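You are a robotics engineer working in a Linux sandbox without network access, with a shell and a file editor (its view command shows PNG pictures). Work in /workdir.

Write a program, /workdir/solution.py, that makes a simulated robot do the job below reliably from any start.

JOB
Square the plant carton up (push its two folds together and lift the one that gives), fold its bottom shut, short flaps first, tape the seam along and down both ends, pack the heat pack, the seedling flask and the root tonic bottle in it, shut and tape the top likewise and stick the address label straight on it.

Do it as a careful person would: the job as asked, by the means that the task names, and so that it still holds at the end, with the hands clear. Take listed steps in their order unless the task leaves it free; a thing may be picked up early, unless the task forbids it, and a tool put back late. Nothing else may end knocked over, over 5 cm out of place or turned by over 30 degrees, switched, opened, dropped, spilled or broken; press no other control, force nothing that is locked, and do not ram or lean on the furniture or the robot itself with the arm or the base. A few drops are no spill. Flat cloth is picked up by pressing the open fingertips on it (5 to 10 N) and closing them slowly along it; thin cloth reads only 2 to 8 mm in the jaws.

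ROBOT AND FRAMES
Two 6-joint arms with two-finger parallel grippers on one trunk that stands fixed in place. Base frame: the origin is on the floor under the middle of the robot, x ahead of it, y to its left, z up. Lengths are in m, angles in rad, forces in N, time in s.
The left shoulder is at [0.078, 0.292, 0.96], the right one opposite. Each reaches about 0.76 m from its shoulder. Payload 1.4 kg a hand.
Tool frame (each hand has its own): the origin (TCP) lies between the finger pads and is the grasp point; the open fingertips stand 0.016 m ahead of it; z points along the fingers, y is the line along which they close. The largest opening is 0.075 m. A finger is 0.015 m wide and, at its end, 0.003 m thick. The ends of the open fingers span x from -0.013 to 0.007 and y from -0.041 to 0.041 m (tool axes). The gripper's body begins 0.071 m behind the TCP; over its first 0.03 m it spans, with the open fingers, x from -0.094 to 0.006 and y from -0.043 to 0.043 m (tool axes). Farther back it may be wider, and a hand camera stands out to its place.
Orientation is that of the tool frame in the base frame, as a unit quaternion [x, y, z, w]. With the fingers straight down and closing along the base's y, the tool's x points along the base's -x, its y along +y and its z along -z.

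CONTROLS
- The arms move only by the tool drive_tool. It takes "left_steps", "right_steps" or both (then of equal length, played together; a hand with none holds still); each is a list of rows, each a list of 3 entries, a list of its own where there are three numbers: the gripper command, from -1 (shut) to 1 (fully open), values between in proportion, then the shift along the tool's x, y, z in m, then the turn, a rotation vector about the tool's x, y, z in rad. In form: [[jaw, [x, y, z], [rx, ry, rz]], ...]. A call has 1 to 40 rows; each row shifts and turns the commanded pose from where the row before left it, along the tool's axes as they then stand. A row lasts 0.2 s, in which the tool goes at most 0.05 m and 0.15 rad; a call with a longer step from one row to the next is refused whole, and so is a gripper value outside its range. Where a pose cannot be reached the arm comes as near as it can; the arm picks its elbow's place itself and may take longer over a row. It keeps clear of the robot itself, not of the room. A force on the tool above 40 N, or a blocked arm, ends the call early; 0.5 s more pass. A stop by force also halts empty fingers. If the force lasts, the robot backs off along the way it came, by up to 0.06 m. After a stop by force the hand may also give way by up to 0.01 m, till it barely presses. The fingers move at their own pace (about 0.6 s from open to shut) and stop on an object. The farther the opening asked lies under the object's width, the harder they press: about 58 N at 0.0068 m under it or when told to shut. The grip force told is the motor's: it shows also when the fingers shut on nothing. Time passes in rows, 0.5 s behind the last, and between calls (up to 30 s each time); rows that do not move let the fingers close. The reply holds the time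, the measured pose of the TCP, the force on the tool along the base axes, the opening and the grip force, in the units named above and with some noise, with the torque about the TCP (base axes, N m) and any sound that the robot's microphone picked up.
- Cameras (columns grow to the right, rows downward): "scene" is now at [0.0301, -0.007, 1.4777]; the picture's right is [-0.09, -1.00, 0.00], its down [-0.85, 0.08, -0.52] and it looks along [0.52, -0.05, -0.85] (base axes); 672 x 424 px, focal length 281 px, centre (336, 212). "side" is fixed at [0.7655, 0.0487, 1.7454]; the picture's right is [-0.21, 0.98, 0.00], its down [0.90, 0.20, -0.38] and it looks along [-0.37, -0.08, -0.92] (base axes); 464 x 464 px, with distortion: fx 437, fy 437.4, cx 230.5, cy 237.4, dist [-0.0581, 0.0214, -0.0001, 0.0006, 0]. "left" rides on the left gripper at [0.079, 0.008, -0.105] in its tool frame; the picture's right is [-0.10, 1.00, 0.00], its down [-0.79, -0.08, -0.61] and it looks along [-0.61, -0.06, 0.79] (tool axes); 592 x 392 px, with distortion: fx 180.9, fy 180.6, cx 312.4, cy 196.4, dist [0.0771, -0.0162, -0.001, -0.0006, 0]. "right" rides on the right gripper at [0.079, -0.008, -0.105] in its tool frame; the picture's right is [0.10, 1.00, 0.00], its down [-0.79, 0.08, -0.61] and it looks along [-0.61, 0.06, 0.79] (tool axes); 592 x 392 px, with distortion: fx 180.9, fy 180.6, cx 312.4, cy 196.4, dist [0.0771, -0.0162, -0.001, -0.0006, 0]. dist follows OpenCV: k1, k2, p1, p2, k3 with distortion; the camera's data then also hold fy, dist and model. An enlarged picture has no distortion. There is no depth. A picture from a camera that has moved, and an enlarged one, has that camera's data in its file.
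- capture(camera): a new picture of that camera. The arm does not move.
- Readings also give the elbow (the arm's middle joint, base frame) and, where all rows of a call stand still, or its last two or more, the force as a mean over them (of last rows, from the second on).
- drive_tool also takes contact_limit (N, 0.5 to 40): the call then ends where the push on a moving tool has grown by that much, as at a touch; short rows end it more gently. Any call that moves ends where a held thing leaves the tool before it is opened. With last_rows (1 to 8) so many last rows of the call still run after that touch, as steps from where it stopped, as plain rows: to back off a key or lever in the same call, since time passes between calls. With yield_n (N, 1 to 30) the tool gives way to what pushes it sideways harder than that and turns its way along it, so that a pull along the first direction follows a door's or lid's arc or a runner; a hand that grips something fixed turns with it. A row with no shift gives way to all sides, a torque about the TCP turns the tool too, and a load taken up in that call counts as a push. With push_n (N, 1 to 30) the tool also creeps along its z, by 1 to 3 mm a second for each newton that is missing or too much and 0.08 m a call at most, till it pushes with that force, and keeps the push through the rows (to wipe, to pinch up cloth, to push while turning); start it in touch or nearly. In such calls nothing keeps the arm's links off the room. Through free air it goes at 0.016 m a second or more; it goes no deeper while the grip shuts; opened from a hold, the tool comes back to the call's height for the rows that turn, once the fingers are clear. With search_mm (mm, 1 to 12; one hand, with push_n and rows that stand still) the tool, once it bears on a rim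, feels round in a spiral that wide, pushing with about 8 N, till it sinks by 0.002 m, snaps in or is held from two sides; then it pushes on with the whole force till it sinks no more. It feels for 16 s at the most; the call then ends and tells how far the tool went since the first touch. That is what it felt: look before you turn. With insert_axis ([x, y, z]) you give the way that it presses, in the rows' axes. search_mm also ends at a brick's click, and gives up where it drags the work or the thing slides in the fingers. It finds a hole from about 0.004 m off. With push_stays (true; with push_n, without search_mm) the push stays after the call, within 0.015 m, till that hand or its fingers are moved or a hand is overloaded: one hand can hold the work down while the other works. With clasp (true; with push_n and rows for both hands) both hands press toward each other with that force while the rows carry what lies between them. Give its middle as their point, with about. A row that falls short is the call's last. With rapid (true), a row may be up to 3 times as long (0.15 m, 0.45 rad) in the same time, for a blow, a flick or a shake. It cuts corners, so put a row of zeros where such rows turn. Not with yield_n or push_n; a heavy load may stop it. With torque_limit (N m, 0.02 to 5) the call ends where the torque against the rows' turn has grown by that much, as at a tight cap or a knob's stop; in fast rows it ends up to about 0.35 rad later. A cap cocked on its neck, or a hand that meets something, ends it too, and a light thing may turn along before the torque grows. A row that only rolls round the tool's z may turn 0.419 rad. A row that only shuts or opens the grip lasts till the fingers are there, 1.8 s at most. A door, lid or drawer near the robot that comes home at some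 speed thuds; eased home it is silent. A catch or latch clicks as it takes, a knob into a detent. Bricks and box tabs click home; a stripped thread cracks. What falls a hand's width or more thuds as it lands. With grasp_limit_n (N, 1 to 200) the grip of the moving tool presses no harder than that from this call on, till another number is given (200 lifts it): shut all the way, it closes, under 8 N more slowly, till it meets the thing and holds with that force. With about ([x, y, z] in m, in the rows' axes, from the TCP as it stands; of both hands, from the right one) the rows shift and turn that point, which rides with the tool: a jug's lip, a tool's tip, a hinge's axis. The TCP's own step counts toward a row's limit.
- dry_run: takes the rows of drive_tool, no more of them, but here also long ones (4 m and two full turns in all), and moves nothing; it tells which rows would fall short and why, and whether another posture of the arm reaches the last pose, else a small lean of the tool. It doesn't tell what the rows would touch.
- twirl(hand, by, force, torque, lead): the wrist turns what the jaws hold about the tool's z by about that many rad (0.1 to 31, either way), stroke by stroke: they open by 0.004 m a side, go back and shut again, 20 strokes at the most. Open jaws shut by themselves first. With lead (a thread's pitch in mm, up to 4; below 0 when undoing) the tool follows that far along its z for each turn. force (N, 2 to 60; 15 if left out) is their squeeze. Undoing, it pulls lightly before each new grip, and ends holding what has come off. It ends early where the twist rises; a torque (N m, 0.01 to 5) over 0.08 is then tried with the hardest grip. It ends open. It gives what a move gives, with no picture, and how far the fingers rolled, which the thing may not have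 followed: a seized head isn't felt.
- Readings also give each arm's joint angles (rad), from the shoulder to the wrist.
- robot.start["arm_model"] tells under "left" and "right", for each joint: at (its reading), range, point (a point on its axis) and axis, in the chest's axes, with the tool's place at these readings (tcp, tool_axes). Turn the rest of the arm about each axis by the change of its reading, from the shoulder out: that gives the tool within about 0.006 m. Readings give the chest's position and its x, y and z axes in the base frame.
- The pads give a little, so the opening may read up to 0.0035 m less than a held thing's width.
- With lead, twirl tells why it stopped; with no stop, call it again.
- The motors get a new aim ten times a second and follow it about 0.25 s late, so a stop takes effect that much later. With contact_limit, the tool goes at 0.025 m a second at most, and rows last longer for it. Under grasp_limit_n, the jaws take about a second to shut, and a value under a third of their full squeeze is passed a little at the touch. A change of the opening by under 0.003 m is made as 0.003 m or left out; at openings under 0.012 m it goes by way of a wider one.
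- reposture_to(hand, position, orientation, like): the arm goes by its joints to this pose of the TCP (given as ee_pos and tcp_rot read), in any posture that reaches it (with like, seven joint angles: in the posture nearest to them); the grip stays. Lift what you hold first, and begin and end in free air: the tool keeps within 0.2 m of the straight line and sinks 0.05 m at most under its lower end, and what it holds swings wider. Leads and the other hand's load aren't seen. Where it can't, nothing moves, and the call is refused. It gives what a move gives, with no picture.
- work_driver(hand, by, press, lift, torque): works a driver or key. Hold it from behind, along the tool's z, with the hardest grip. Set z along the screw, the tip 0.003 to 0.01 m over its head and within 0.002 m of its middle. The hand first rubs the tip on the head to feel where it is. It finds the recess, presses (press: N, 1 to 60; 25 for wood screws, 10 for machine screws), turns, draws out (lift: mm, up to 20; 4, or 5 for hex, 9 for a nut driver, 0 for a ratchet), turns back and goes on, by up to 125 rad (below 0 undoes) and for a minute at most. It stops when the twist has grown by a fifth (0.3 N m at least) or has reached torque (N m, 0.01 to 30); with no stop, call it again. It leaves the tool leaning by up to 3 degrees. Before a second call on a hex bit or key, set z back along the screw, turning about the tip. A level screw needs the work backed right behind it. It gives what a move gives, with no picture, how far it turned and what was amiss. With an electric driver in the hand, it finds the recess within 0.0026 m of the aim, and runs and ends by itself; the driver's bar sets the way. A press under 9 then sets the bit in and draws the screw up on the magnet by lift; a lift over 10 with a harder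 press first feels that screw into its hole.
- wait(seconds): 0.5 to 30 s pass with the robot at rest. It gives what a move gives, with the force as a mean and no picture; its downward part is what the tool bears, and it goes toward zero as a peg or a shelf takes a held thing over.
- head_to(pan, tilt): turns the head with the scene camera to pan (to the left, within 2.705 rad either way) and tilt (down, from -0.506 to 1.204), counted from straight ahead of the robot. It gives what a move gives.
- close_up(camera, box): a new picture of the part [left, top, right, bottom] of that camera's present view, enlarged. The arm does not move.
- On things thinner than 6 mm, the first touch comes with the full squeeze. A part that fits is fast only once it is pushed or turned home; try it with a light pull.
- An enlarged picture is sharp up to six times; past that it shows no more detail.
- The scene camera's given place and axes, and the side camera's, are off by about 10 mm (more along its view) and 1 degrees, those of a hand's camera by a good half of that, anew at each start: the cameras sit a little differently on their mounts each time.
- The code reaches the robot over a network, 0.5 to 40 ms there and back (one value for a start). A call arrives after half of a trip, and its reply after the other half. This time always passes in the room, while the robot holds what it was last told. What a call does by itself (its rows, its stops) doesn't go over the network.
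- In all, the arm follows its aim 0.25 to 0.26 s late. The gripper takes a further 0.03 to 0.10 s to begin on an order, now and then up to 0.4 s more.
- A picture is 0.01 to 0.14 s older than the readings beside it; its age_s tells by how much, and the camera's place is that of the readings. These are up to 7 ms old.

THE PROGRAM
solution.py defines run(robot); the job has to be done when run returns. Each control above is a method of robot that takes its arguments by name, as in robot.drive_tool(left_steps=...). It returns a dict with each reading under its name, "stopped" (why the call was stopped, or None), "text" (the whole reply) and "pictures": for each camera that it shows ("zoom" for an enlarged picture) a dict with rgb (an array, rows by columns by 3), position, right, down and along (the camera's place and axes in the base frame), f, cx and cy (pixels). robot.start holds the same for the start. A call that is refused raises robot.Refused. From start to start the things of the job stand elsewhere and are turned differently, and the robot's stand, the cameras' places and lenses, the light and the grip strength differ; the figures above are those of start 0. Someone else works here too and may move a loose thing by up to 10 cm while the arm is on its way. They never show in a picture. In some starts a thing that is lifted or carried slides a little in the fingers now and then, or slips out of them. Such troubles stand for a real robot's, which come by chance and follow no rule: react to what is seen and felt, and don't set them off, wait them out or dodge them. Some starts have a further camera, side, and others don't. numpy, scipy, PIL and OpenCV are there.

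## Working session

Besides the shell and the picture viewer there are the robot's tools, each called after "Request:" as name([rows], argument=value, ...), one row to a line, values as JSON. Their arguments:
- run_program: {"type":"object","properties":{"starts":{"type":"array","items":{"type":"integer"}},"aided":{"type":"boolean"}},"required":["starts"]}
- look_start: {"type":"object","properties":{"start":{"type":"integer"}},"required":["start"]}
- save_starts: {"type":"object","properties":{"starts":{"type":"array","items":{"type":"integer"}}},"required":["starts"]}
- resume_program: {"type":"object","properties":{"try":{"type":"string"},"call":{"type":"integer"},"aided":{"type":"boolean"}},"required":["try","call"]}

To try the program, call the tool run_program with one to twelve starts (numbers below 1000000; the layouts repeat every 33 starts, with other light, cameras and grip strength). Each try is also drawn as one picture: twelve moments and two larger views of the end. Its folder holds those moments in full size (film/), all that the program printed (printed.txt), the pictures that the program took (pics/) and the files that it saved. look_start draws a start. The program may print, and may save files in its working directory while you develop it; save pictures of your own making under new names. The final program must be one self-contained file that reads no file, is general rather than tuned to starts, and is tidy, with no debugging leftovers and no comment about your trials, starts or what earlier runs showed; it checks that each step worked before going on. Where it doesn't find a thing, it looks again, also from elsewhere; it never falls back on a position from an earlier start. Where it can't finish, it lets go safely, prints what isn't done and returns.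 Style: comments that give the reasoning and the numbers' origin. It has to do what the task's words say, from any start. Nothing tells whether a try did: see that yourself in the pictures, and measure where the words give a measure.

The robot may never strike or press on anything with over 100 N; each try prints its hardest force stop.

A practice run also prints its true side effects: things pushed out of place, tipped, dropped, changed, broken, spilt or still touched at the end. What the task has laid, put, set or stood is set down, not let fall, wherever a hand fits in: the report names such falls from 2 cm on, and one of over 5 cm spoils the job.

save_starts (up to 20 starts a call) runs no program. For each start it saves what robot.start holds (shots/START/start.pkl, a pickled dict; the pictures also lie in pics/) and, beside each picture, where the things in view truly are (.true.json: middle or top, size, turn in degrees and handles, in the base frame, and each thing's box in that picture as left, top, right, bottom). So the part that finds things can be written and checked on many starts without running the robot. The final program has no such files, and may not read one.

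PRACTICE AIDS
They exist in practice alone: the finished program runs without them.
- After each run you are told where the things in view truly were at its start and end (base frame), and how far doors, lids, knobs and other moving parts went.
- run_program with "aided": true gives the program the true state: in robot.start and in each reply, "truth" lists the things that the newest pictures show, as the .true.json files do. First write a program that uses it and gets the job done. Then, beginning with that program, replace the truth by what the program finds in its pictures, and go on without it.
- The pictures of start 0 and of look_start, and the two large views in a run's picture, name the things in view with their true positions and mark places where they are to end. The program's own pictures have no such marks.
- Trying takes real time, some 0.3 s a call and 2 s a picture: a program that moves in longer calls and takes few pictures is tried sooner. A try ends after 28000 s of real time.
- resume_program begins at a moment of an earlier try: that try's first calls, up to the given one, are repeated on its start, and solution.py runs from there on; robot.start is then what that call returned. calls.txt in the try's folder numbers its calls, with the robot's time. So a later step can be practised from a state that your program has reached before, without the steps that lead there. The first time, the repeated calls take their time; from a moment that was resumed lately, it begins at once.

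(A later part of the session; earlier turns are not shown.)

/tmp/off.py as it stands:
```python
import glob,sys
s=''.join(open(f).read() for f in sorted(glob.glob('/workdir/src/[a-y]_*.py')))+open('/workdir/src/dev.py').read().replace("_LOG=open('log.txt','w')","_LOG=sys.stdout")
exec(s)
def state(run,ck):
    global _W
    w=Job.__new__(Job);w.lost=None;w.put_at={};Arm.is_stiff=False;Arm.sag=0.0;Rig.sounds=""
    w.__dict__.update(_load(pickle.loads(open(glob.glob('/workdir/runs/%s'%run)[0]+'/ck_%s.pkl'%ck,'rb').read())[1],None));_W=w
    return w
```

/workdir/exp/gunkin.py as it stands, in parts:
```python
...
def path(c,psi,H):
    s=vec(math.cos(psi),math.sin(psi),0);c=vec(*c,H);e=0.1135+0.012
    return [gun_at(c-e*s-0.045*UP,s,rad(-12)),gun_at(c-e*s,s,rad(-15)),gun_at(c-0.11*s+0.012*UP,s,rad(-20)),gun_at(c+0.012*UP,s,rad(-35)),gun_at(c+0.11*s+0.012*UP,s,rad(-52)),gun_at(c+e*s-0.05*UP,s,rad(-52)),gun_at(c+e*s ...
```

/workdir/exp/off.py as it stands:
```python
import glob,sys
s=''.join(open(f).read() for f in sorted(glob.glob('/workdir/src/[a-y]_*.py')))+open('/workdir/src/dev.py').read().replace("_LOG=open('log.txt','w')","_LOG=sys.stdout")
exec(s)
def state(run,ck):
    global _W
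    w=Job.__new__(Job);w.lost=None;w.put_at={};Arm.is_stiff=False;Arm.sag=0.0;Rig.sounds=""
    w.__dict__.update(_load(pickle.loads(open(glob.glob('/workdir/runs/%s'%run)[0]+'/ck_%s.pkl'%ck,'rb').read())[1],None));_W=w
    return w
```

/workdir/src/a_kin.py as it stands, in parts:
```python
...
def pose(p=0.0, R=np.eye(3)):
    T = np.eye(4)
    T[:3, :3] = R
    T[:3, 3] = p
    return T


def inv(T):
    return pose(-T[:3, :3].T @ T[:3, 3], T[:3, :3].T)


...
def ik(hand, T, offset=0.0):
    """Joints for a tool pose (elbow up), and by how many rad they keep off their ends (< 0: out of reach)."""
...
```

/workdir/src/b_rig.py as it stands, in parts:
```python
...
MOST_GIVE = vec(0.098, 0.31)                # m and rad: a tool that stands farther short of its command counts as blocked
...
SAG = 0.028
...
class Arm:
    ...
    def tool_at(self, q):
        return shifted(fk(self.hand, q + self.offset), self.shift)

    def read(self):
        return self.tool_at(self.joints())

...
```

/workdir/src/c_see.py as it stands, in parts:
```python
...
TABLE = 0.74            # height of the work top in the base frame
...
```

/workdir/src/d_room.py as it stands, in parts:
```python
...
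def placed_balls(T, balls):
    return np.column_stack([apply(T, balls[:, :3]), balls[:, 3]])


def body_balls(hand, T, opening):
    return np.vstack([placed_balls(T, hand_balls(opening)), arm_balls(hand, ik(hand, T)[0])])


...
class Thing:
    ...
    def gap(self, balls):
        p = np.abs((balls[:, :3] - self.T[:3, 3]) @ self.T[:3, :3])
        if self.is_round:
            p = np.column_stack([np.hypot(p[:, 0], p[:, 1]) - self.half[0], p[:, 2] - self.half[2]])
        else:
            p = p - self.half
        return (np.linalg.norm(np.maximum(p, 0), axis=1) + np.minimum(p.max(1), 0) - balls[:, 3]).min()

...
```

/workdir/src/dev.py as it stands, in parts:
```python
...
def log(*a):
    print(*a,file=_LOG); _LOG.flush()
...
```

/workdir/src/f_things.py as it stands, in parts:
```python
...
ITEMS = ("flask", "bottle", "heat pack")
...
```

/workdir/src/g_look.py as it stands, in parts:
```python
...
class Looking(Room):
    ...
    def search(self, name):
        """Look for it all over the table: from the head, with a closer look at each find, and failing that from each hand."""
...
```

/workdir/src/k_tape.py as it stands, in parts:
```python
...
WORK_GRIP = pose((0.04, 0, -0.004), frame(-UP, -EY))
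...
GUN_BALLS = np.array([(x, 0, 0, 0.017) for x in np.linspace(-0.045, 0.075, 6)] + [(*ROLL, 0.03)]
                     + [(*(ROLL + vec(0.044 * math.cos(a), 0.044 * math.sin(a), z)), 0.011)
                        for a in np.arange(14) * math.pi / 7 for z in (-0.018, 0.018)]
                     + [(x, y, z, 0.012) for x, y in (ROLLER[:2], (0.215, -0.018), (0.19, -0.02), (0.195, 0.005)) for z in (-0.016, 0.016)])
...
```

View /tmp/a.png

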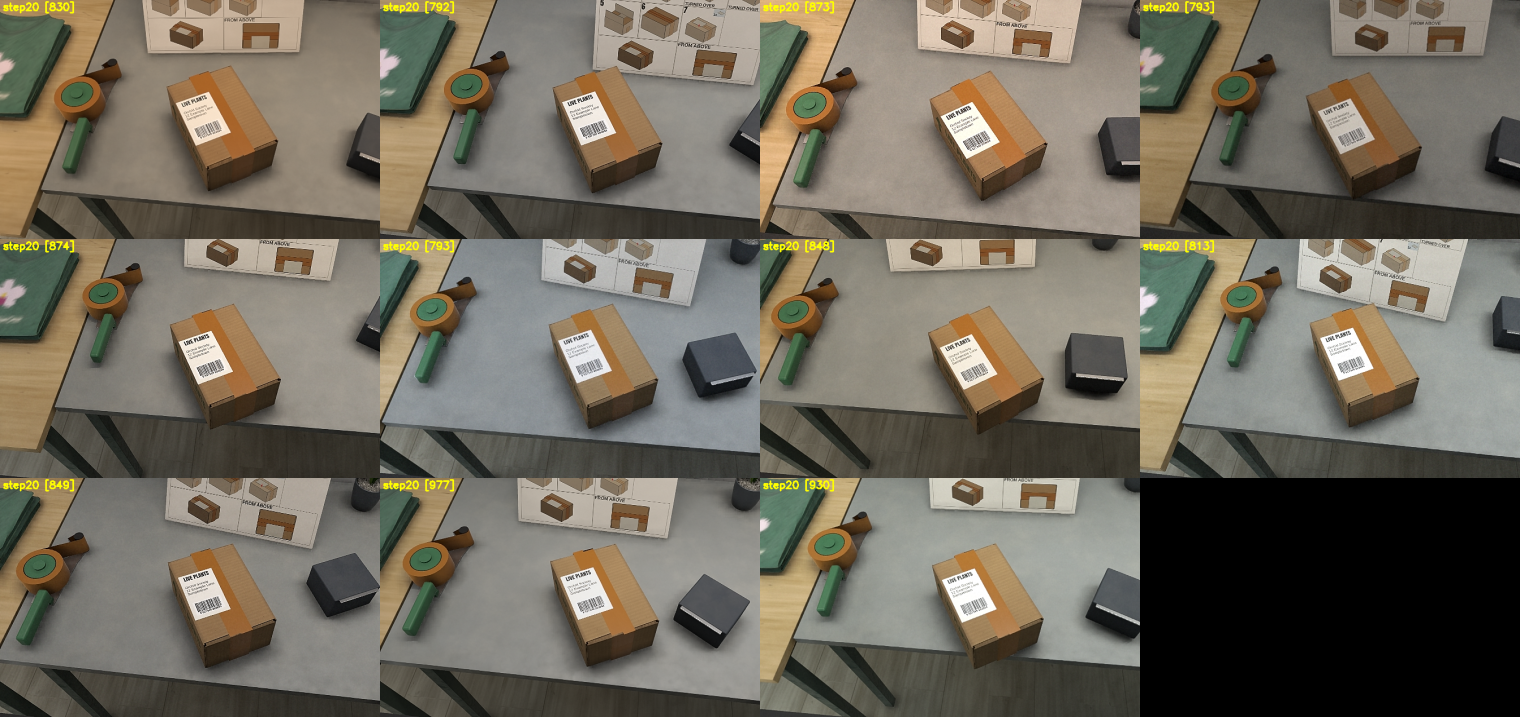

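```bash
cd /workdir && python3 - <<'EOF'
import glob,re
out=[]
for f in sorted(glob.glob('runs/16[35]_start*/log.txt')):
    L=open(f).read().split('\n')
    for a,b in zip(L,L[1:]):
        m=re.match(r'\[(\d+)\] fallen\? bottle .* score ([\d.]+) share ([\d.]+)',a)
        if m and float(m[2])>1.3 and float(m[3])>0.38:
            n=re.search(r'see bottle (\w+).*share ([\d.]+)',b) or re.search(r'(last) look bottle ([\d.]+)',b)
            if n: out.append((round(float(m[3])-float(n[2]),2),f[5:17],m[1],m[2],m[3],n[1],n[2][:4]))
print(len(out))
for o in sorted(out,reverse=True)[:14]: print(o)
print([o for o in out if o[-1] in('0.90','0.9')])
EOF
sed -n '/def raise_gun/,/def tape_seam/p' src/k_tape.py | head -80; ./rc 165 306 427 431 left | cut -c1-190
```

```text
76
(-0.03, '163_start293', '147', '1.88', '0.70', 'scene', '0.73')
(-0.04, '163_start293', '94', '1.88', '0.70', 'scene', '0.74')
(-0.04, '163_start293', '121', '1.87', '0.70', 'scene', '0.74')
(-0.09, '163_start293', '566', '1.75', '0.69', 'scene', '0.78')
(-0.09, '163_start293', '549', '1.77', '0.69', 'scene', '0.78')
(-0.09, '163_start293', '410', '1.75', '0.69', 'scene', '0.78')
(-0.1, '163_start293', '637', '1.83', '0.68', 'scene', '0.78')
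(-0.1, '163_start293', '609', '1.78', '0.67', 'scene', '0.77')
(-0.1, '163_start293', '583', '1.75', '0.68', 'scene', '0.78')
(-0.1, '163_start293', '529', '1.76', '0.69', 'scene', '0.79')
(-0.1, '163_start293', '175', '1.79', '0.69', 'scene', '0.79')
(-0.11, '163_start293', '510', '1.75', '0.67', 'scene', '0.78')
(-0.11, '163_start293', '366', '1.76', '0.67', 'scene', '0.78')
(-0.11, '163_start293', '344', '1.76', '0.68', 'scene', '0.79')
[(-0.28, '163_start289', '166', '1.93', '0.62', 'scene', '0.90'), (-0.36, '163_start289', '169', '1.76', '0.54', 'left', '0.90'), (-0.46, '163_start289', '171', '1.62', '0.44', 'last', '0.9'), (-0.32, '163_start289', '194', '1.86', '0.58', 'scene', '0.90'), (-0.49, '163_start289', '196', '1.47', '0.41', 'left', '0.90'), (-0.2, '165_start306', '456', '2.04', '0.70', 'scene', '0.90'), (-0.25, '165_start306', '469', '2.05', '0.65', 'scene', '0.90'), (-0.25, '165_start306', '572', '2.05', '0.65', 'scene', '0.90'), (-0.25, '165_start306', '592', '2.05', '0.65', 'scene', '0.90'), (-0.24, '165_start306', '612', '2.05', '0.66', 'scene', '0.90'), (-0.25, '165_start306', '628', '2.05', '0.65', 'scene', '0.90'), (-0.25, '165_start306', '647', '2.05', '0.65', 'scene', '0.90'), (-0.3, '165_start306', '652', '1.84', '0.60', 'left', '0.90')]
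    def raise_gun(self):
        arm = self.rig.left
        arm.move(lean_in(arm, shifted(arm.aim, max(0.0, TABLE + 0.145 - arm.aim[2, 3]) * UP)))

    def see_grip(self):
        """The work grip as it really is: the gun can slide and tilt between the pads, and its roll shows how far.

        A little droop is left as it is, for to right it would cost the arm its reach at the far end.
        """
        T, view = self.rig.left.read(), self.eyes.look("left")
        maps = colour_maps(view, plan_grid(0.3, 0.6, -0.2, 0.2, TABLE, 0.01))

        def gun(x):
            return T @ inv(pose(WORK_GRIP[:3, 3] + (x[0], 0, x[1]), rot(EY, x[2]) @ WORK_GRIP[:3, :3]))

        G, share = max((fit_parts(view, maps, ROLL_FACE, lambda x: gun(x + (slide, 0, tilt)), (0.01, 0.003, 0.1))
                        for slide in (0, -0.008, -0.016, 0.008) for tilt in (0, -0.08, -0.16, 0.08)), key=lambda fit: fit[1])
        note("grip", (inv(G) @ T)[:3, 3] - WORK_GRIP[:3, 3], "roller", apply(WORK_GRIP @ inv(T) @ G, ROLLER) - ROLLER, "share %.2f" % share)
        if DEBUG: DEBUG("grip")
        if share < 0.1:
            raise Mishap("the gun sits badly in the hand")
        grip = inv(G) @ T
        return turned(grip, ROLLER, EY, np.clip(rotvec(WORK_GRIP[:3, :3] @ grip[:3, :3].T)[1], 0, 0.11))

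    def lay_gun(self, G, grip):
        """The heavy gun is carried no higher than it has to be."""
        arm, T = self.rig.left, shifted(G @ grip, GUN_LIFT * UP)
        ways = [through(arm.aim, [shifted(blend(arm.aim, T, 0.5), (*d, 0)), T]) for d in
                ((0, 0), (-0.05, 0), (0, 0.05), (-0.08, -0.03), (-0.1, -0.08))] if arm.aim[2, 3] < T[2, 3] + 0.02 else []
        need = min(0.01, *(self.gap(arm, P, ("table",)) - 0.003 for P in (arm.aim, T)))
        way = next((way for way in ways if min(self.gap(arm, P, ("table",)) for P in way) > need), None)
        note("low way", way is not None)
        if way:
            self.rig.play({arm: way})
        else:
            self.raise_gun()
            self.travel(arm, lean_in(arm, shifted(G @ grip, 0.12 * UP)))
        arm.move(T, shifted(G @ grip, 0.02 * UP))
        arm.settle(0.002)
        arm.move(G @ grip, step=0.005)
        self.laid(arm, G)
        arm.ease()
        arm.grip(OPEN)
        arm.move(shifted(arm.aim, 0.035 * UP), lean_in(arm, shifted(arm.aim, 0.08 * UP)))

    def carry_gun(self, G):
        """Lay the gun at G, with the fingers as upright as the reach allows."""
        arm = self.rig.left
        grip = max(CARRYING_GRIPS, key=lambda grip: min(0.12, *(arm.margin(shifted(P @ grip, 0.04 * UP)) for P in (G, self.places["gun"]))))
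        self.take_gun(grip)
        self.lay_gun(G, grip)

    def crosswise(self):
        """A place for the gun on the free front of the bench, square to the arm and far to the left."""
        arm, others, best = self.rig.left, [t for name, t in self.things.items() if name != "gun"], (-1.0, None)
        for x in self.table_edge + vec(-0.02, 0.005, 0.03, 0.055, 0.08):
            for y in self.bench_edge + np.arange(0.04, 0.22, 0.02):
                R = rot(UP, math.atan2(y + 0.09 - BASE_Y, x - 0.09 - BASE_X) - rad(95))
                G = pose(vec(x, y, TABLE) - R @ ROLL, R) @ STANCE["gun"]
                room = min(clearance(placed_balls(G, GUN_BALLS), others),
                           *(self.gap(arm, shifted(G @ grip, z * UP), ("arm", "gun", "table"), MAX_OPENING)
                             for grip in (WORK_GRIP, CARRYING_GRIPS[0]) for z in (0, 0.04)))
                best = max(best, (min(room, 0.015) + 0.03 * (y - x), G), key=lambda b: b[0])
        return best[1]

    def roller(self):
        """Where the roller's middle is in the seam's frame."""
        arm = self.rig.left
        return apply(inv(self.seam) @ arm.read(), arm.push_at)

    def steer(self, x, z, lean, along, up, step=0.005):
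        """Take the roller to (x, z) with this push, and keep it over the seam. Returns where it got to."""
        self.rig.left.move(self.seam @ gun_pose(x, z, lean, self.across) @ self.taken[1], step=step, turn=0.07,
                           push=self.seam[:3, :3] @ vec(along, 0, up))
        at = self.roller()
        self.across = np.clip(self.across - 0.6 * at[1], -0.015, 0.015)
        note("steer", vec(x, z, lean, along, up), at, self.rig.reply.get("heard"), self.rig.sounds.count("rip"))
        return at

    def expect_roller(self, is_on_track):
427 close_ - aim [0.175 0.735 0.885] told [0.176 0.744 0.913] read [0.172 0.739 0.889] q [-1.42  0.73  1.19  1.18  1.57  1.48] F [ 1.  0. -6.] op 0.022 
428 drive_ 40 aim [ 0.226 -0.023  1.068] told [0.176 0.744 0.913] read [0.197 0.075 1.07 ] q [ 1.18 -0.98  2.52  0.29  1.81 -0.07] F [-2.  1. -2.] op 0.022 stopped in row 40 (left hand): the
429 drive_ - aim [0.201 0.083 1.063] told [0.197 0.075 1.07 ] read [0.196 0.075 1.07 ] q [ 1.18 -0.98  2.52  0.29  1.81 -0.07] F [-1.  1. -2.] op 0.022 
430 drive_ - aim [0.201 0.083 1.063] told [0.197 0.075 1.07 ] read [0.196 0.075 1.07 ] q [ 1.18 -0.98  2.52  0.29  1.81 -0.07] F [-1.  0. -3.] op 0.022 
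431 close_ - aim [0.201 0.083 1.063] told [0.197 0.075 1.07 ] read [0.196 0.075 1.07 ] q [ 1.18 -0.98  2.52  0.29  1.81 -0.07] F [-1.  0. -3.] op 0.022 
```

```bash
cd /workdir && grep -n "^   I\|MISHAP\|=====" runs/165_start306/log.txt | sed -n '/===== 6/,/===== 11/p' | sed 's/heat pack.*bottle/bottle/; s/label.*gun/gun/' | cut -c1-150; grep -n "^   I\|MISHAP" runs/163_start289/log.txt | head -6 | sed 's/heat pack.*bottle/bottle/; s/label.*gun/gun/' | cut -c1-150; ./rc 165 306 431 453 left | cut -c1-150; ./mont 3 500 runs/165_start306/s_*_step7.png runs/165_start306/s_*mishap.png runs/165_start306/s_*_step8.png
```

```text
218:===== 6 crease the bottom's near flap cpu 78
227:   I bottle [0.421, 0.494, 0.781] y-95 t0; label [0.461, -0.188, 0.815] y-124 t0;
234:   I bottle [0.421, 0.494, 0.781] y-95 t0; gun [0.145, 0.742, 0.769] y-18 t0;
236:===== 7 shut and tape the bottom cpu 81
252:[430] MISHAP stopped in row 40 (left hand): the arm was blocked; the commanded pose is now the measured one
254:   I bottle [0.442, 0.441, 0.759] y-158 t90; gun [0.195, 0.072, 1.089] y-1 t98;
341:   I bottle [0.442, 0.441, 0.759] y-158 t90; gun [0.151, 0.734, 0.769] y-16 t0;
343:===== 8 tip it on end cpu 112
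366:   I bottle [0.442, 0.441, 0.759] y-158 t90; gun [0.151, 0.734, 0.769] y-16 t0;
368:===== 9 stand it upright cpu 117
381:   I bottle [0.442, 0.441, 0.759] y-158 t90; gun [0.151, 0.734, 0.769] y-16 t0;
383:===== 10 pack the heat pack cpu 120
421:   I bottle [0.435, 0.496, 0.781] y65 t0; gun [0.151, 0.734, 0.769] y-16 t0;
423:===== 11 pack the flask cpu 126
19:   I bottle [0.596, 0.102, 0.781] y114 t0; gun [0.441, 0.307, 0.769] y1 t0;
34:   I bottle [0.596, 0.102, 0.781] y114 t0; gun [0.164, 0.597, 0.769] y-25 t0;
76:[154] MISHAP stopped in row 6 (left hand): the held thing left the tool; the commanded pose is now the measured one
78:   I bottle [0.631, 0.203, 0.759] y123 t90; gun [0.164, 0.597, 0.769] y-25 t0;
131:   I bottle [0.432, 0.336, 0.781] y-127 t0; gun [0.164, 0.597, 0.769] y-25 t0;
144:   I bottle [0.432, 0.336, 0.781] y-127 t0; label [0.391, -0.371, 0.815] y-112 t0;
431 close_ - aim [0.201 0.083 1.063] told [0.197 0.075 1.07 ] read [0.196 0.075 1.07 ] q [ 1.18 -0.98  2.52  0.29  1.81 -0.07] F [-1.  0. -3.] op 0.02
432 wait - aim [0.201 0.083 1.062] told [0.197 0.075 1.07 ] read [0.196 0.075 1.07 ] q [ 1.18 -0.98  2.52  0.29  1.81 -0.07] F [-2.  2. -2.] op 0.022 
433 drive_ 1 aim [0.201 0.083 1.062] told [0.197 0.075 1.07 ] read [0.2   0.07  1.086] q [ 1.18 -0.98  2.52  0.23  1.8  -0.07] F [ -0.   1. -11.] op 0
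434 drive_ - aim [0.201 0.083 1.062] told [0.199 0.071 1.096] read [0.2   0.069 1.086] q [ 1.18 -0.98  2.52  0.23  1.8  -0.07] F [-1. -1. -7.] op 0.02
435 drive_ - aim [0.201 0.083 1.062] told [0.199 0.071 1.096] read [0.2   0.069 1.086] q [ 1.18 -0.98  2.52  0.23  1.8  -0.07] F [-0. -0. -6.] op 0.02
436 drive_ - aim [0.201 0.083 1.062] told [0.199 0.071 1.096] read [0.2   0.069 1.086] q [ 1.18 -0.98  2.52  0.23  1.8  -0.07] F [-1. -2. -6.] op 0.02
437 drive_ - aim [0.201 0.083 1.062] told [0.199 0.071 1.096] read [0.2   0.069 1.087] q [ 1.18 -0.98  2.51  0.23  1.8  -0.07] F [-1. -0. -7.] op 0.02
438 repost - aim [0.201 0.083 1.062] told [0.199 0.071 1.096] read [0.2   0.069 1.087] q [ 1.18 -0.98  2.51  0.23  1.8  -0.07] F [-2. -2. -7.] op 0.02
439 repost - aim [0.201 0.083 1.062] told [0.199 0.071 1.096] read [0.195 0.077 1.067] q [ 1.19 -0.98  2.52  0.32  1.81 -0.07] F [ 3.  2. -0.] op 0.02
440 drive_ 1 aim [0.201 0.083 1.062] told [0.199 0.071 1.096] read [0.195 0.077 1.067] q [ 1.19 -0.98  2.52  0.32  1.81 -0.07] F [ 0.  0. -1.] op 0.02
441 drive_ 40 aim [0.175 0.735 0.885] told [0.199 0.071 1.096] read [0.169 0.738 0.95 ] q [-1.42  0.71  0.97  1.41  1.58  1.48] F [ 1.  0. -4.] op 0.0
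442 drive_ 2 aim [0.175 0.735 0.885] told [0.178 0.739 0.962] read [0.169 0.739 0.891] q [-1.42  0.72  1.2   1.18  1.58  1.48] F [ 0.  1. -1.] op 0.02
443 drive_ 4 aim [0.175 0.735 0.785] told [0.178 0.742 0.9  ] read [0.181 0.738 0.804] q [-1.43  0.81  1.41  0.87  1.48  1.48] F [-1.  1.  3.] op 0.02
444 drive_ 1 aim [0.175 0.735 0.785] told [0.179 0.744 0.798] read [0.18  0.74  0.795] q [-1.42  0.84  1.39  0.87  1.53  1.48] F [ -3. -10.   2.] op 0
445 drive_ 1 aim [0.175 0.735 0.785] told [0.171 0.751 0.789] read [0.176 0.74  0.791] q [-1.42  0.85  1.39  0.86  1.54  1.48] F [ 0. -5.  2.] op 0.02
446 drive_ 1 aim [0.175 0.735 0.785] told [0.161 0.746 0.782] read [0.177 0.741 0.792] q [-1.42  0.84  1.39  0.86  1.54  1.48] F [1. 2. 1.] op 0.022 
447 drive_ 1 aim [0.175 0.735 0.785] told [0.161 0.747 0.789] read [0.176 0.742 0.792] q [-1.42  0.84  1.39  0.86  1.54  1.47] F [1. 4. 1.] op 0.022 
448 drive_ 4 aim [0.175 0.735 0.765] told [0.16  0.745 0.788] read [0.175 0.742 0.781] q [-1.42  0.87  1.4   0.83  1.55  1.47] F [ 1. -2.  6.] op 0.02
449 drive_ 1 aim [0.179 0.738 0.776] told [0.162 0.742 0.762] read [0.178 0.742 0.783] q [-1.42  0.86  1.4   0.83  1.54  1.47] F [-1. -4. -1.] op 0.02
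450 drive_ 1 aim [0.179 0.738 0.776] told [0.175 0.742 0.781] read [0.177 0.742 0.783] q [-1.42  0.86  1.4   0.84  1.54  1.47] F [ 0.  0. -0.] op 0.07
451 drive_ 4 aim [0.179 0.738 0.856] told [0.175 0.742 0.781] read [0.177 0.741 0.86 ] q [-1.42  0.75  1.27  1.07  1.54  1.48] F [ 1.  2. -2.] op 0.07
452 drive_ 18 aim [0.254 0.544 1.007] told [0.176 0.743 0.868] read [0.254 0.543 1.01 ] q [-0.9   0.07  1.63  1.17  1.57  0.04] F [3. 6. 3.] op 0.075 
453 close_ - aim [0.254 0.544 1.007] told [0.251 0.539 1.011] read [0.254 0.543 1.01 ] q [-0.9   0.07  1.63  1.17  1.57  0.04] F [3. 6. 3.] op 0.075 
```

View /tmp/a.png

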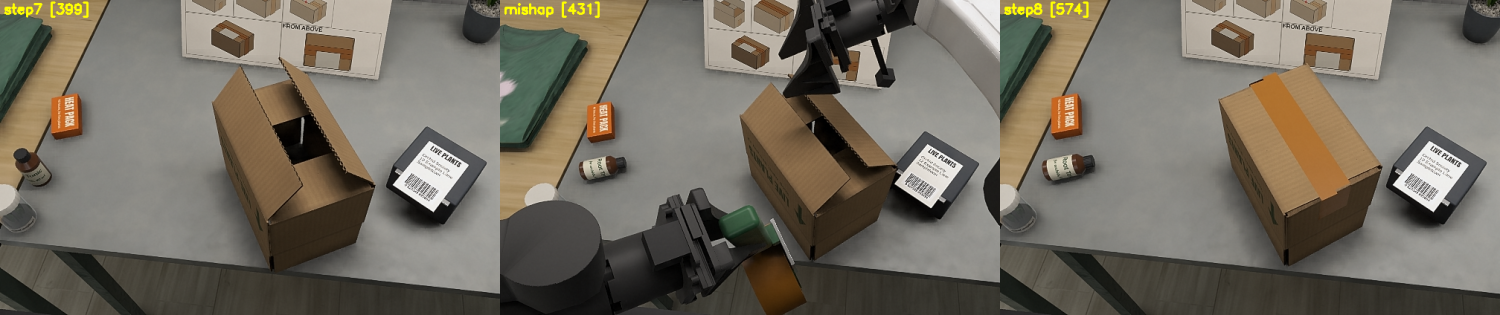

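```bash
cd /workdir && sed -n '/def tape_seam/,$p' src/k_tape.py | head -48; sed -n '/    def command/,/    def grip/p' src/b_rig.py; cat > /tmp/t2.py <<'EOF'
exec(open('/workdir/exp/off.py').read())
import os
for R in sorted(glob.glob('/workdir/runs/16[35]_start*')):
  rec=pickle.load(open(R+'/rec.pkl','rb'))
  if not os.path.exists(R+'/ck_8.pkl'): continue
  w=state(os.path.basename(R),7);n0=pickle.loads(open(R+'/ck_7.pkl','rb').read())[0];n1=pickle.loads(open(R+'/ck_8.pkl','rb').read())[0]
  arm=w.rig.left;gun=placed_balls(inv(WORK_GRIP),GUN_BALLS);out=''
  for r in rec:
    if n0<r['n']<n1 and r['name']=='drive_tool' and len(r['args'].get('left_steps',[]))>20 and r['last']['left_opening']<0.03:
        T=r['told']['left'];g=[]
        prev=[x for x in rec if x['n']==r['n']-1][0]
        for row in r['args']['left_steps']:
            T=T@pose(row[1],Rotation.from_rotvec(row[2]).as_matrix());P=arm.tool_at(ik('left',T)[0])
            b=placed_balls(P,gun);g.append((min(w.things[k].gap(b) for k in ITEMS),(b[:,2]-b[:,3]).min()-TABLE,P[:3,3]))
        i=int(np.argmin([x[0] for x in g]))
        out+=' | [%d] n%d row%d gap %.3f low %.3f'%(r['n'],len(g),i,g[i][0],g[i][1])
  print(R[-8:],out)
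EOF
python3 /tmp/t2.py
```

```text
    def tape_seam(self):
        self.seam = seam_frame(self.carton)
        try:
            self.hold_aside()
            edge = self.tape_first_end()
            self.tape_top(edge)
            self.tape_last_end(edge + 2 * END)
        except Mishap:
            self.break_off()
            raise
        self.lift_hold()
        self.park(self.rig.right)
    def command(self, T, push):
        """Take T as the next aim; returns the motor pose to ask for."""
        q = self.solve(T)[0]
        change = q - self.solve(self.aim)[0]
        self.aim, self.push = T, push
        self.lead = np.clip(self.lead + 10 * change, -LAG, LAG)
        self.trim = self.trim * math.exp(-np.linalg.norm(change) / 0.5)     # a trim holds near its posture only
        tool, points, axes = chain(self.hand, q + self.offset)
        moment = (np.cross(apply(tool, self.push_at) - points, push)
                  + np.cross(apply(tool, self.weight_at) - points, self.weight * UP))
        give = np.sum(axes * moment, 1) / STIFFNESS + self.lead + self.trim
        sag = apart(tool, fk(self.hand, q + self.offset + give))
        self.sag, q = max(self.sag, sag[0]), q + give / max(1.0, *(sag / MOST_GIVE))
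        return fk(self.hand, np.clip(q, Q_LOW + 0.005, Q_HIGH - 0.005))

    def move(self, *ways, step=0.03, turn=0.12, push=None, **options):
        """Along straight lines; the push (N, base axes) changes evenly to the one given, or to none."""
        return self.rig.play({self: through(self.aim, ways, step, turn)}, {self: push}, **options)

    def move_by(self, d, **options):
        return self.move(shifted(self.aim, d), **options)

    def arc(self, T, start=None):
        """The path to T that is straight in the joints; unlike a straight line it never leaves their range."""
        a, b = self.solve(self.aim if start is None else start)[0], self.solve(T)[0]
        fine = [self.tool_at(a + (b - a) * s) for s in np.linspace(0, 1, 21)]
        worst = np.max([apart(A, B) for A, B in zip(fine, fine[1:])], axis=0)
        n = max(1, math.ceil(20 * max(worst[0] / 0.035, worst[1] / 0.11)))
        return [self.tool_at(a + (b - a) * (i + 1) / n) for i in range(n)]

    def swing(self, T):
        return self.rig.play({self: self.arc(T)})

    def grip(self, jaw, force=None):
start286  | [390] n40 row8 gap 0.052 low 0.129 | [443] n32 row31 gap 0.115 low 0.128
start287  | [363] n40 row5 gap 0.069 low 0.147 | [417] n32 row25 gap 0.123 low 0.176
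start288  | [394] n40 row5 gap 0.069 low 0.144 | [446] n32 row25 gap 0.119 low 0.178
start289  | [437] n40 row6 gap 0.072 low 0.150 | [490] n32 row31 gap 0.125 low 0.133
start290  | [395] n40 row3 gap 0.087 low 0.166 | [451] n33 row26 gap 0.102 low 0.164
start291  | [380] n40 row6 gap 0.064 low 0.141 | [434] n32 row24 gap 0.120 low 0.182
start293  | [444] n40 row5 gap 0.074 low 0.151 | [498] n32 row24 gap 0.119 low 0.183
start294  | [391] n40 row6 gap 0.064 low 0.144 | [441] n32 row26 gap 0.126 low 0.174
start295  | [393] n40 row4 gap 0.071 low 0.150 | [447] n31 row24 gap 0.114 low 0.175
start296  | [451] n40 row3 gap 0.088 low 0.167 | [503] n32 row26 gap 0.104 low 0.167
start297  | [384] n40 row5 gap 0.076 low 0.150 | [439] n32 row24 gap 0.142 low 0.200
start298  | [379] n40 row5 gap 0.066 low 0.143 | [430] n32 row24 gap 0.120 low 0.185
start299  | [429] n40 row5 gap 0.068 low 0.150 | [479] n33 row26 gap 0.117 low 0.162
start300  | [363] n40 row5 gap 0.067 low 0.146 | [417] n32 row26 gap 0.127 low 0.172
start301  | [394] n40 row4 gap 0.074 low 0.153 | [449] n31 row25 gap 0.110 low 0.167
start302  | [359] n40 row3 gap 0.086 low 0.163 | [413] n32 row26 gap 0.122 low 0.172
start303  | [406] n40 row2 gap 0.085 low 0.162 | [463] n31 row27 gap 0.108 low 0.164
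start304  | [369] n40 row5 gap 0.067 low 0.148 | [426] n32 row25 gap 0.123 low 0.174
start305  | [396] n40 row4 gap 0.077 low 0.159 | [453] n32 row26 gap 0.122 low 0.173
start306  | [428] n40 row4 gap 0.080 low 0.162 | [441] n40 row35 gap 0.133 low 0.214 | [505] n40 row0 gap 0.162 low 0.160 | [506] n29 row0 gap 0.462 low 0.465 | [560] n33 row27 gap 0.111 low 0.157
start325  | [478] n40 row3 gap 0.093 low 0.169 | [530] n32 row26 gap 0.120 low 0.176
```

```bash
cd /workdir && cat > /tmp/t3.py <<'EOF'
exec(open('/workdir/exp/off.py').read())
R='/workdir/runs/165_start306';rec={r['n']:r for r in pickle.load(open(R+'/rec.pkl','rb'))}
w=state('165_start306',7);arm=w.rig.left
r=rec[428];print(r['r']['text'][:700]);print(r['last']['time']-rec[427]['last']['time'])
T=r['told']['left'];gun=placed_balls(inv(WORK_GRIP),GUN_BALLS)
for i,row in enumerate(r['args']['left_steps']):
    T=T@pose(row[1],Rotation.from_rotvec(row[2]).as_matrix());q=ik('left',T)[0];P=arm.tool_at(q);b=placed_balls(P,gun)
    if i%3==0 or i==39: print(i,q.round(2),P[:3,3].round(3),'gun gap %.3f'%w.things['bottle'].gap(b),'arm gap %.3f'%w.things['bottle'].gap(body_balls('left',P,0.02)))
print(ik('left',pose(r['last']['left_ee_pos'],Rotation.from_quat(r['last']['left_tcp_rot']).as_matrix()))[0])
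for n in range(400,432):
    t=rec[n]['r'].get('truth')
    if t: print(n,rec[n]['name'],[(x['centre'],x.get('tilt')) for x in t if 'bottle' in x['name']],rec[n]['r'].get('heard'))
print(SAG,MOST_GIVE)
EOF
python3 /tmp/t3.py; sed -n '/def hold_aside/,/def tape_top/p' src/k_tape.py
```

```text
time: 672.9
left_ee_pos: [0.1966, 0.0753, 1.0703]
left_tcp_rot: [0.405, 0.681, -0.239, 0.562]
left_contact_force: [-1.6, 1.3, -1.6]
left_wrist_torque: [0.13, 0.04, 0.04]
left_opening: 0.0217
left_gripper_force: 49.7
left_joint angles: [1.185, -0.977, 0.0, 2.52, 0.293, 1.808, -0.07]
left_elbow: [-0.015, 0.4838, 1.1081]
right_ee_pos: [0.4702, 0.078, 0.9584]
right_tcp_rot: [0.668, -0.459, -0.427, -0.4]
right_contact_force: [-0.5, -0.2, 0.1]
right_wrist_torque: [0.08, 0.1, 0.05]
right_opening: 0.0749
right_gripper_force: 0.1
right_joint angles: [0.497, 0.744, 0.0, 1.248, 0.454, 0.422, -0.979]
right_elbow: [0.2349, -0.2049, 1.154]
left joints allow a turn about the tool's z of: [1.92, -2.094]
che
9.899999999999977
0 [ 1.35  0.65  1.23  1.14 -0.03 -1.43] [0.209 0.73  0.912] gun gap 0.123 arm gap 0.273
3 [ 1.16  0.52  1.32  1.05 -0.01 -1.32] [0.283 0.692 0.939] gun gap 0.081 arm gap 0.228
6 [ 0.96  0.39  1.42  0.96  0.   -1.21] [0.347 0.64  0.965] gun gap 0.086 arm gap 0.180
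9 [ 0.77  0.27  1.52  0.87  0.02 -1.09] [0.398 0.578 0.99 ] gun gap 0.111 arm gap 0.159
12 [ 0.57  0.14  1.61  0.78  0.04 -0.98] [0.433 0.507 1.014] gun gap 0.141 arm gap 0.171
15 [ 0.38  0.01  1.71  0.69  0.05 -0.87] [0.453 0.434 1.037] gun gap 0.180 arm gap 0.200
18 [ 0.18 -0.11  1.81  0.6   0.07 -0.76] [0.457 0.36  1.057] gun gap 0.227 arm gap 0.245
21 [-0.01 -0.24  1.91  0.51  0.09 -0.64] [0.446 0.291 1.077] gun gap 0.274 arm gap 0.298
24 [-0.21 -0.37  2.    0.41  0.11 -0.52] [0.423 0.227 1.095] gun gap 0.306 arm gap 0.351
27 [-0.4  -0.49  2.1   0.32  0.12 -0.41] [0.389 0.172 1.111] gun gap 0.332 arm gap 0.387
30 [-0.6  -0.62  2.2   0.23  0.14 -0.29] [0.347 0.128 1.126] gun gap 0.358 arm gap 0.387
33 [-0.79 -0.75  2.3   0.14  0.16 -0.17] [0.301 0.095 1.139] gun gap 0.380 arm gap 0.384
36 [-0.99 -0.88  2.39  0.05  0.17 -0.05] [0.251 0.072 1.15 ] gun gap 0.404 arm gap 0.379
39 [-1.18 -1.    2.49 -0.04  0.18  0.06] [0.202 0.061 1.159] gun gap 0.432 arm gap 0.370
[-1.187  -0.9774  2.5212  0.2922  0.24    0.0699]
400 drive_tool [([0.421, 0.494, 0.781], 0)] None
401 drive_tool [([0.421, 0.494, 0.781], 0)] None
402 capture [([0.421, 0.494, 0.781], 0)] None
403 drive_tool [([0.421, 0.494, 0.781], 0)] None
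404 drive_tool [([0.421, 0.494, 0.781], 0)] None
405 capture [([0.421, 0.494, 0.781], 0)] None
406 drive_tool [([0.421, 0.494, 0.781], 0)] None
407 drive_tool [([0.421, 0.494, 0.781], 0)] None
408 drive_tool [([0.421, 0.494, 0.781], 0)] None
409 drive_tool [([0.421, 0.494, 0.781], 0)] None
410 drive_tool [([0.421, 0.494, 0.781], 0)] None
411 drive_tool [([0.421, 0.494, 0.781], 0)] None
412 drive_tool [([0.421, 0.494, 0.781], 0)] None
413 drive_tool [([0.421, 0.494, 0.781], 0)] None
414 drive_tool [([0.421, 0.494, 0.781], 0)] None
415 close_up [([0.421, 0.494, 0.781], 0)] None
416 drive_tool [([0.421, 0.494, 0.781], 0)] None
417 drive_tool [([0.421, 0.494, 0.781], 0)] None
418 drive_tool [([0.421, 0.494, 0.781], 0)] None
419 drive_tool [([0.421, 0.494, 0.781], 0)] None
420 drive_tool [([0.421, 0.494, 0.781], 0)] None
421 drive_tool [([0.421, 0.494, 0.781], 0)] None
422 drive_tool [([0.421, 0.494, 0.781], 0)] None
423 drive_tool [([0.421, 0.494, 0.781], 0)] None
424 wait [([0.421, 0.494, 0.781], 0)] None
425 drive_tool [([0.421, 0.494, 0.781], 0)] None
426 drive_tool [([0.421, 0.494, 0.781], 0)] None
427 close_up [([0.421, 0.494, 0.781], 0)] None
428 drive_tool [([0.442, 0.441, 0.759], 90)] None
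429 drive_tool [([0.442, 0.441, 0.759], 90)] None
430 drive_tool [([0.442, 0.441, 0.759], 90)] None
431 close_up [([0.442, 0.441, 0.759], 90)] None
0.028 [0.098 0.31 ]
    def hold_aside(self):
        """Hold the flaps from the side, to make room for the gun. The swing there may drag the carton, so the seam is found anew."""
        arm, T = self.rig.right, self.seam @ hold_pose(0.05, 73, 22)
        if self.carton.flaps[self.carton.upper_end()][FRONT] > SPRUNG:
            self.hold_down(T)
        else:
            self.shut_long_flaps()
            arm.jaw = OPEN
            arm.move(T, turn=0.06, push=-11 * UP)
            arm.move(T, push=-HOLD_PUSH * UP)
        note("held", self.holding_tips())
        off = self.see_carton()
        self.seam = seam_frame(self.carton)
        note("dragged", off, math.degrees(heading_of(self.carton)), self.holding_tips())
        if DEBUG: DEBUG("held")
        if off > 0.042 or self.holding_tips()[1] < -0.008:
            raise Mishap("the carton has slid along with the holding hand")

    def lift_hold(self, height=0.05):
        arm = self.rig.right
        arm.move(arm.aim, push=-4 * UP)
        arm.move(*(lean_in(arm, shifted(arm.aim, s * height * UP)) for s in (0.5, 1)), step=0.01)

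    def tape_first_end(self):
        """Up the near wall and round its edge. The soft arm would spring past the edge, so the push is eased there."""
        r, lean = ROLLER_RADIUS, FIRST_LEAN
        self.across = 0.0
        aside, near = (self.seam @ gun_pose(-END - r - 0.02, -TAB, lean, y) for y in (0.04, 0))
        self.travel(self.rig.left, aside @ self.taken[1])       # the swing must keep well clear of the holding arm's elbow
        self.hold_gun(self.see_grip())
        reach = self.rig.left.margin(self.seam @ gun_pose(END + r, -0.02, LAST_LEAN) @ self.taken[1])
        note("reach", reach)
        if reach < 0:
            raise Mishap("the gun would not reach the far end")
        self.rig.left.move(near @ self.taken[1])
        self.rig.left.settle(0.0015, 3)
        self.rig.sounds = ""
        self.steer(-END - r, -TAB, lean, 0, 0)
        wall = self.steer(-END - r, -TAB, lean, 2, 0)[0]
        self.steer(wall, -TAB, lean, 4, 0)
        self.steer(wall, -TAB, lean, WALL_PUSH, DRAG / 2)
        high = 0.0      # under the push the soft arm rides up the wall
        for z in (-0.036, -0.021, -0.008):
            at = self.steer(wall, z - high, lean, WALL_PUSH, DRAG)
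            self.expect_roller(at[0] < wall + 0.022)
            high += at[2] - z
            if z < -0.03:       # a roller that starts on the other seam's tape begins a new strip as it leaves it
                self.rig.sounds = self.rig.sounds.split("snap")[-1]
        z, felt = -0.004 - high / 2, at[0] + r - 0.004
        wall = self.steer(wall, z, lean, 2, DRAG)[0]
        while self.steer(wall, z := z + 0.004, lean, 2, DRAG)[0] < wall + 0.008:
            self.expect_roller(z < 0.035)
        x = edge = wall + r - 0.004        # the grip gives
        while self.steer(x := max(x + 0.004, edge + 0.014), z, lean, DRAG / 2, DRAG)[0] < edge + 0.01:
            self.expect_roller(x < edge + 0.035)
        for force in (1.5, 4, TOP_PUSH):
            self.expect_roller(self.steer(x, r, lean, DRAG / 2, -force)[2] > 0)
        self.steer(edge + 0.045, r, lean, DRAG / 2, -TOP_PUSH)
        self.expect_tape("near end", 3)
        return (felt + 0.003 - END) / 2     # the mean of the edge that was felt and the one that was seen

    def tape_top(self, edge):
```

```bash
cd /workdir && ls && wc -l src/* && ls runs | tail -5 && cat final
```

```text
__pycache__
dg
ed.py
exp
final
final_v1.py
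final_v2.py
last
layouts.pkl
lg
lv
md
mj
mk
mockparts.py
mockrun
mont
peek.py
pics
rc
runs
shots
solution.py
src
src_old10
src_old11
src_old12
src_old13
src_old14
src_old15
src_old16
src_old17
src_old18
src_old19
src_old20
src_old21
src_old22
src_old8
src_old9
start0
tg
tl
tools.py
   135 src/a_kin.py
   282 src/b_rig.py
   213 src/c_see.py
   101 src/d_room.py
   121 src/dev.py
   176 src/e_cal.py
   165 src/f_carton.py
   171 src/f_things.py
   124 src/g_job.py
   153 src/g_look.py
   235 src/h_hold.py
   114 src/h_i_turn.py
   268 src/h_square.py
    18 src/head.txt
   146 src/j_fold.py
   325 src/k_tape.py
   268 src/l_pack.py
   147 src/m_label.py
   155 src/x_job.py
    13 src/z_run.py
  3330 total
165_start303
165_start304
165_start305
165_start306
165_start325
#!/usr/bin/env python3
# builds the final single file: ./final [out]   (default solution.py)
import sys,glob,ast,os,re
os.chdir('/workdir')
head=open('src/head.txt').read() if os.path.exists('src/head.txt') else ''
s=head+''.join(open(f).read() for f in sorted(glob.glob('src/[a-z]_*.py')))
tree=ast.parse(s);drop=set()
for n in ast.walk(tree):
    if isinstance(n,ast.Expr) and isinstance(n.value,ast.Call) and getattr(n.value.func,'id','')=='note' \
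       or isinstance(n,ast.If) and getattr(n.test,'id','')=='DEBUG' \
       or isinstance(n,ast.Assign) and getattr(n.targets[0],'id','')=='DEBUG':
        drop|=set(range(n.lineno,n.end_lineno+1))
s=''.join(l for i,l in enumerate(s.splitlines(True),1) if i not in drop)
s=re.sub(r'\n{4,}','\n\n\n',s)
tree=ast.parse(s)
assert not re.search(r'\bnote\(|DEBUG',s)
# unused names
loads={n.id for n in ast.walk(tree) if isinstance(n,ast.Name) and isinstance(n.ctx,ast.Load)}|{n.attr for n in ast.walk(tree) if isinstance(n,ast.Attribute) and isinstance(n.ctx,ast.Load)}
for n in ast.walk(tree):
    if isinstance(n,(ast.FunctionDef,ast.ClassDef)) and n.name not in loads and not n.name.startswith('__') and n.name!='run': print('unused def',n.name,n.lineno)
    if isinstance(n,ast.Attribute) and isinstance(n.ctx,ast.Store) and n.attr not in loads: print('unused attr',n.attr,n.lineno)
    if isinstance(n,ast.FunctionDef):
        L={m.id for m in ast.walk(n) if isinstance(m,ast.Name) and isinstance(m.ctx,ast.Load)}
        for m in ast.walk(n):
            if isinstance(m,ast.Name) and isinstance(m.ctx,ast.Store) and m.id not in L and m.id!='_': print('unused local',n.name,m.id,m.lineno)
        for a in n.args.args:
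            if a.arg not in L and a.arg not in('self','_'): print('unused arg',n.name,a.arg,n.lineno)
for n in tree.body:
    if isinstance(n,ast.Assign):
        for m in ast.walk(n):
            if isinstance(m,ast.Name) and isinstance(m.ctx,ast.Store) and m.id not in loads: print('unused const',m.id,m.lineno)
    if isinstance(n,(ast.Import,ast.ImportFrom)):
        for a in n.names:
            if (a.asname or a.name) not in loads: print('unused import',a.name)
import builtins
stores={n.id for n in ast.walk(tree) if isinstance(n,ast.Name) and isinstance(n.ctx,ast.Store)}|{n.name for n in ast.walk(tree) if isinstance(n,(ast.FunctionDef,ast.ClassDef,ast.ExceptHandler))}|{n.arg for n in ast.walk(tree) if isinstance(n,ast.arg)}|{a.asname or a.name for n in ast.walk(tree) if isinstance(n,(ast.Import,ast.ImportFrom)) for a in n.names}
for n in ast.walk(tree):
    if isinstance(n,ast.Name) and n.id not in stores and not hasattr(builtins,n.id): print('UNDEFINED',n.id,n.lineno)
out=sys.argv[1] if len(sys.argv)>1 else 'solution.py'
open(out,'w').write(s);print(out,s.count('\n'),'lines; longest',max(map(len,s.splitlines())))
```

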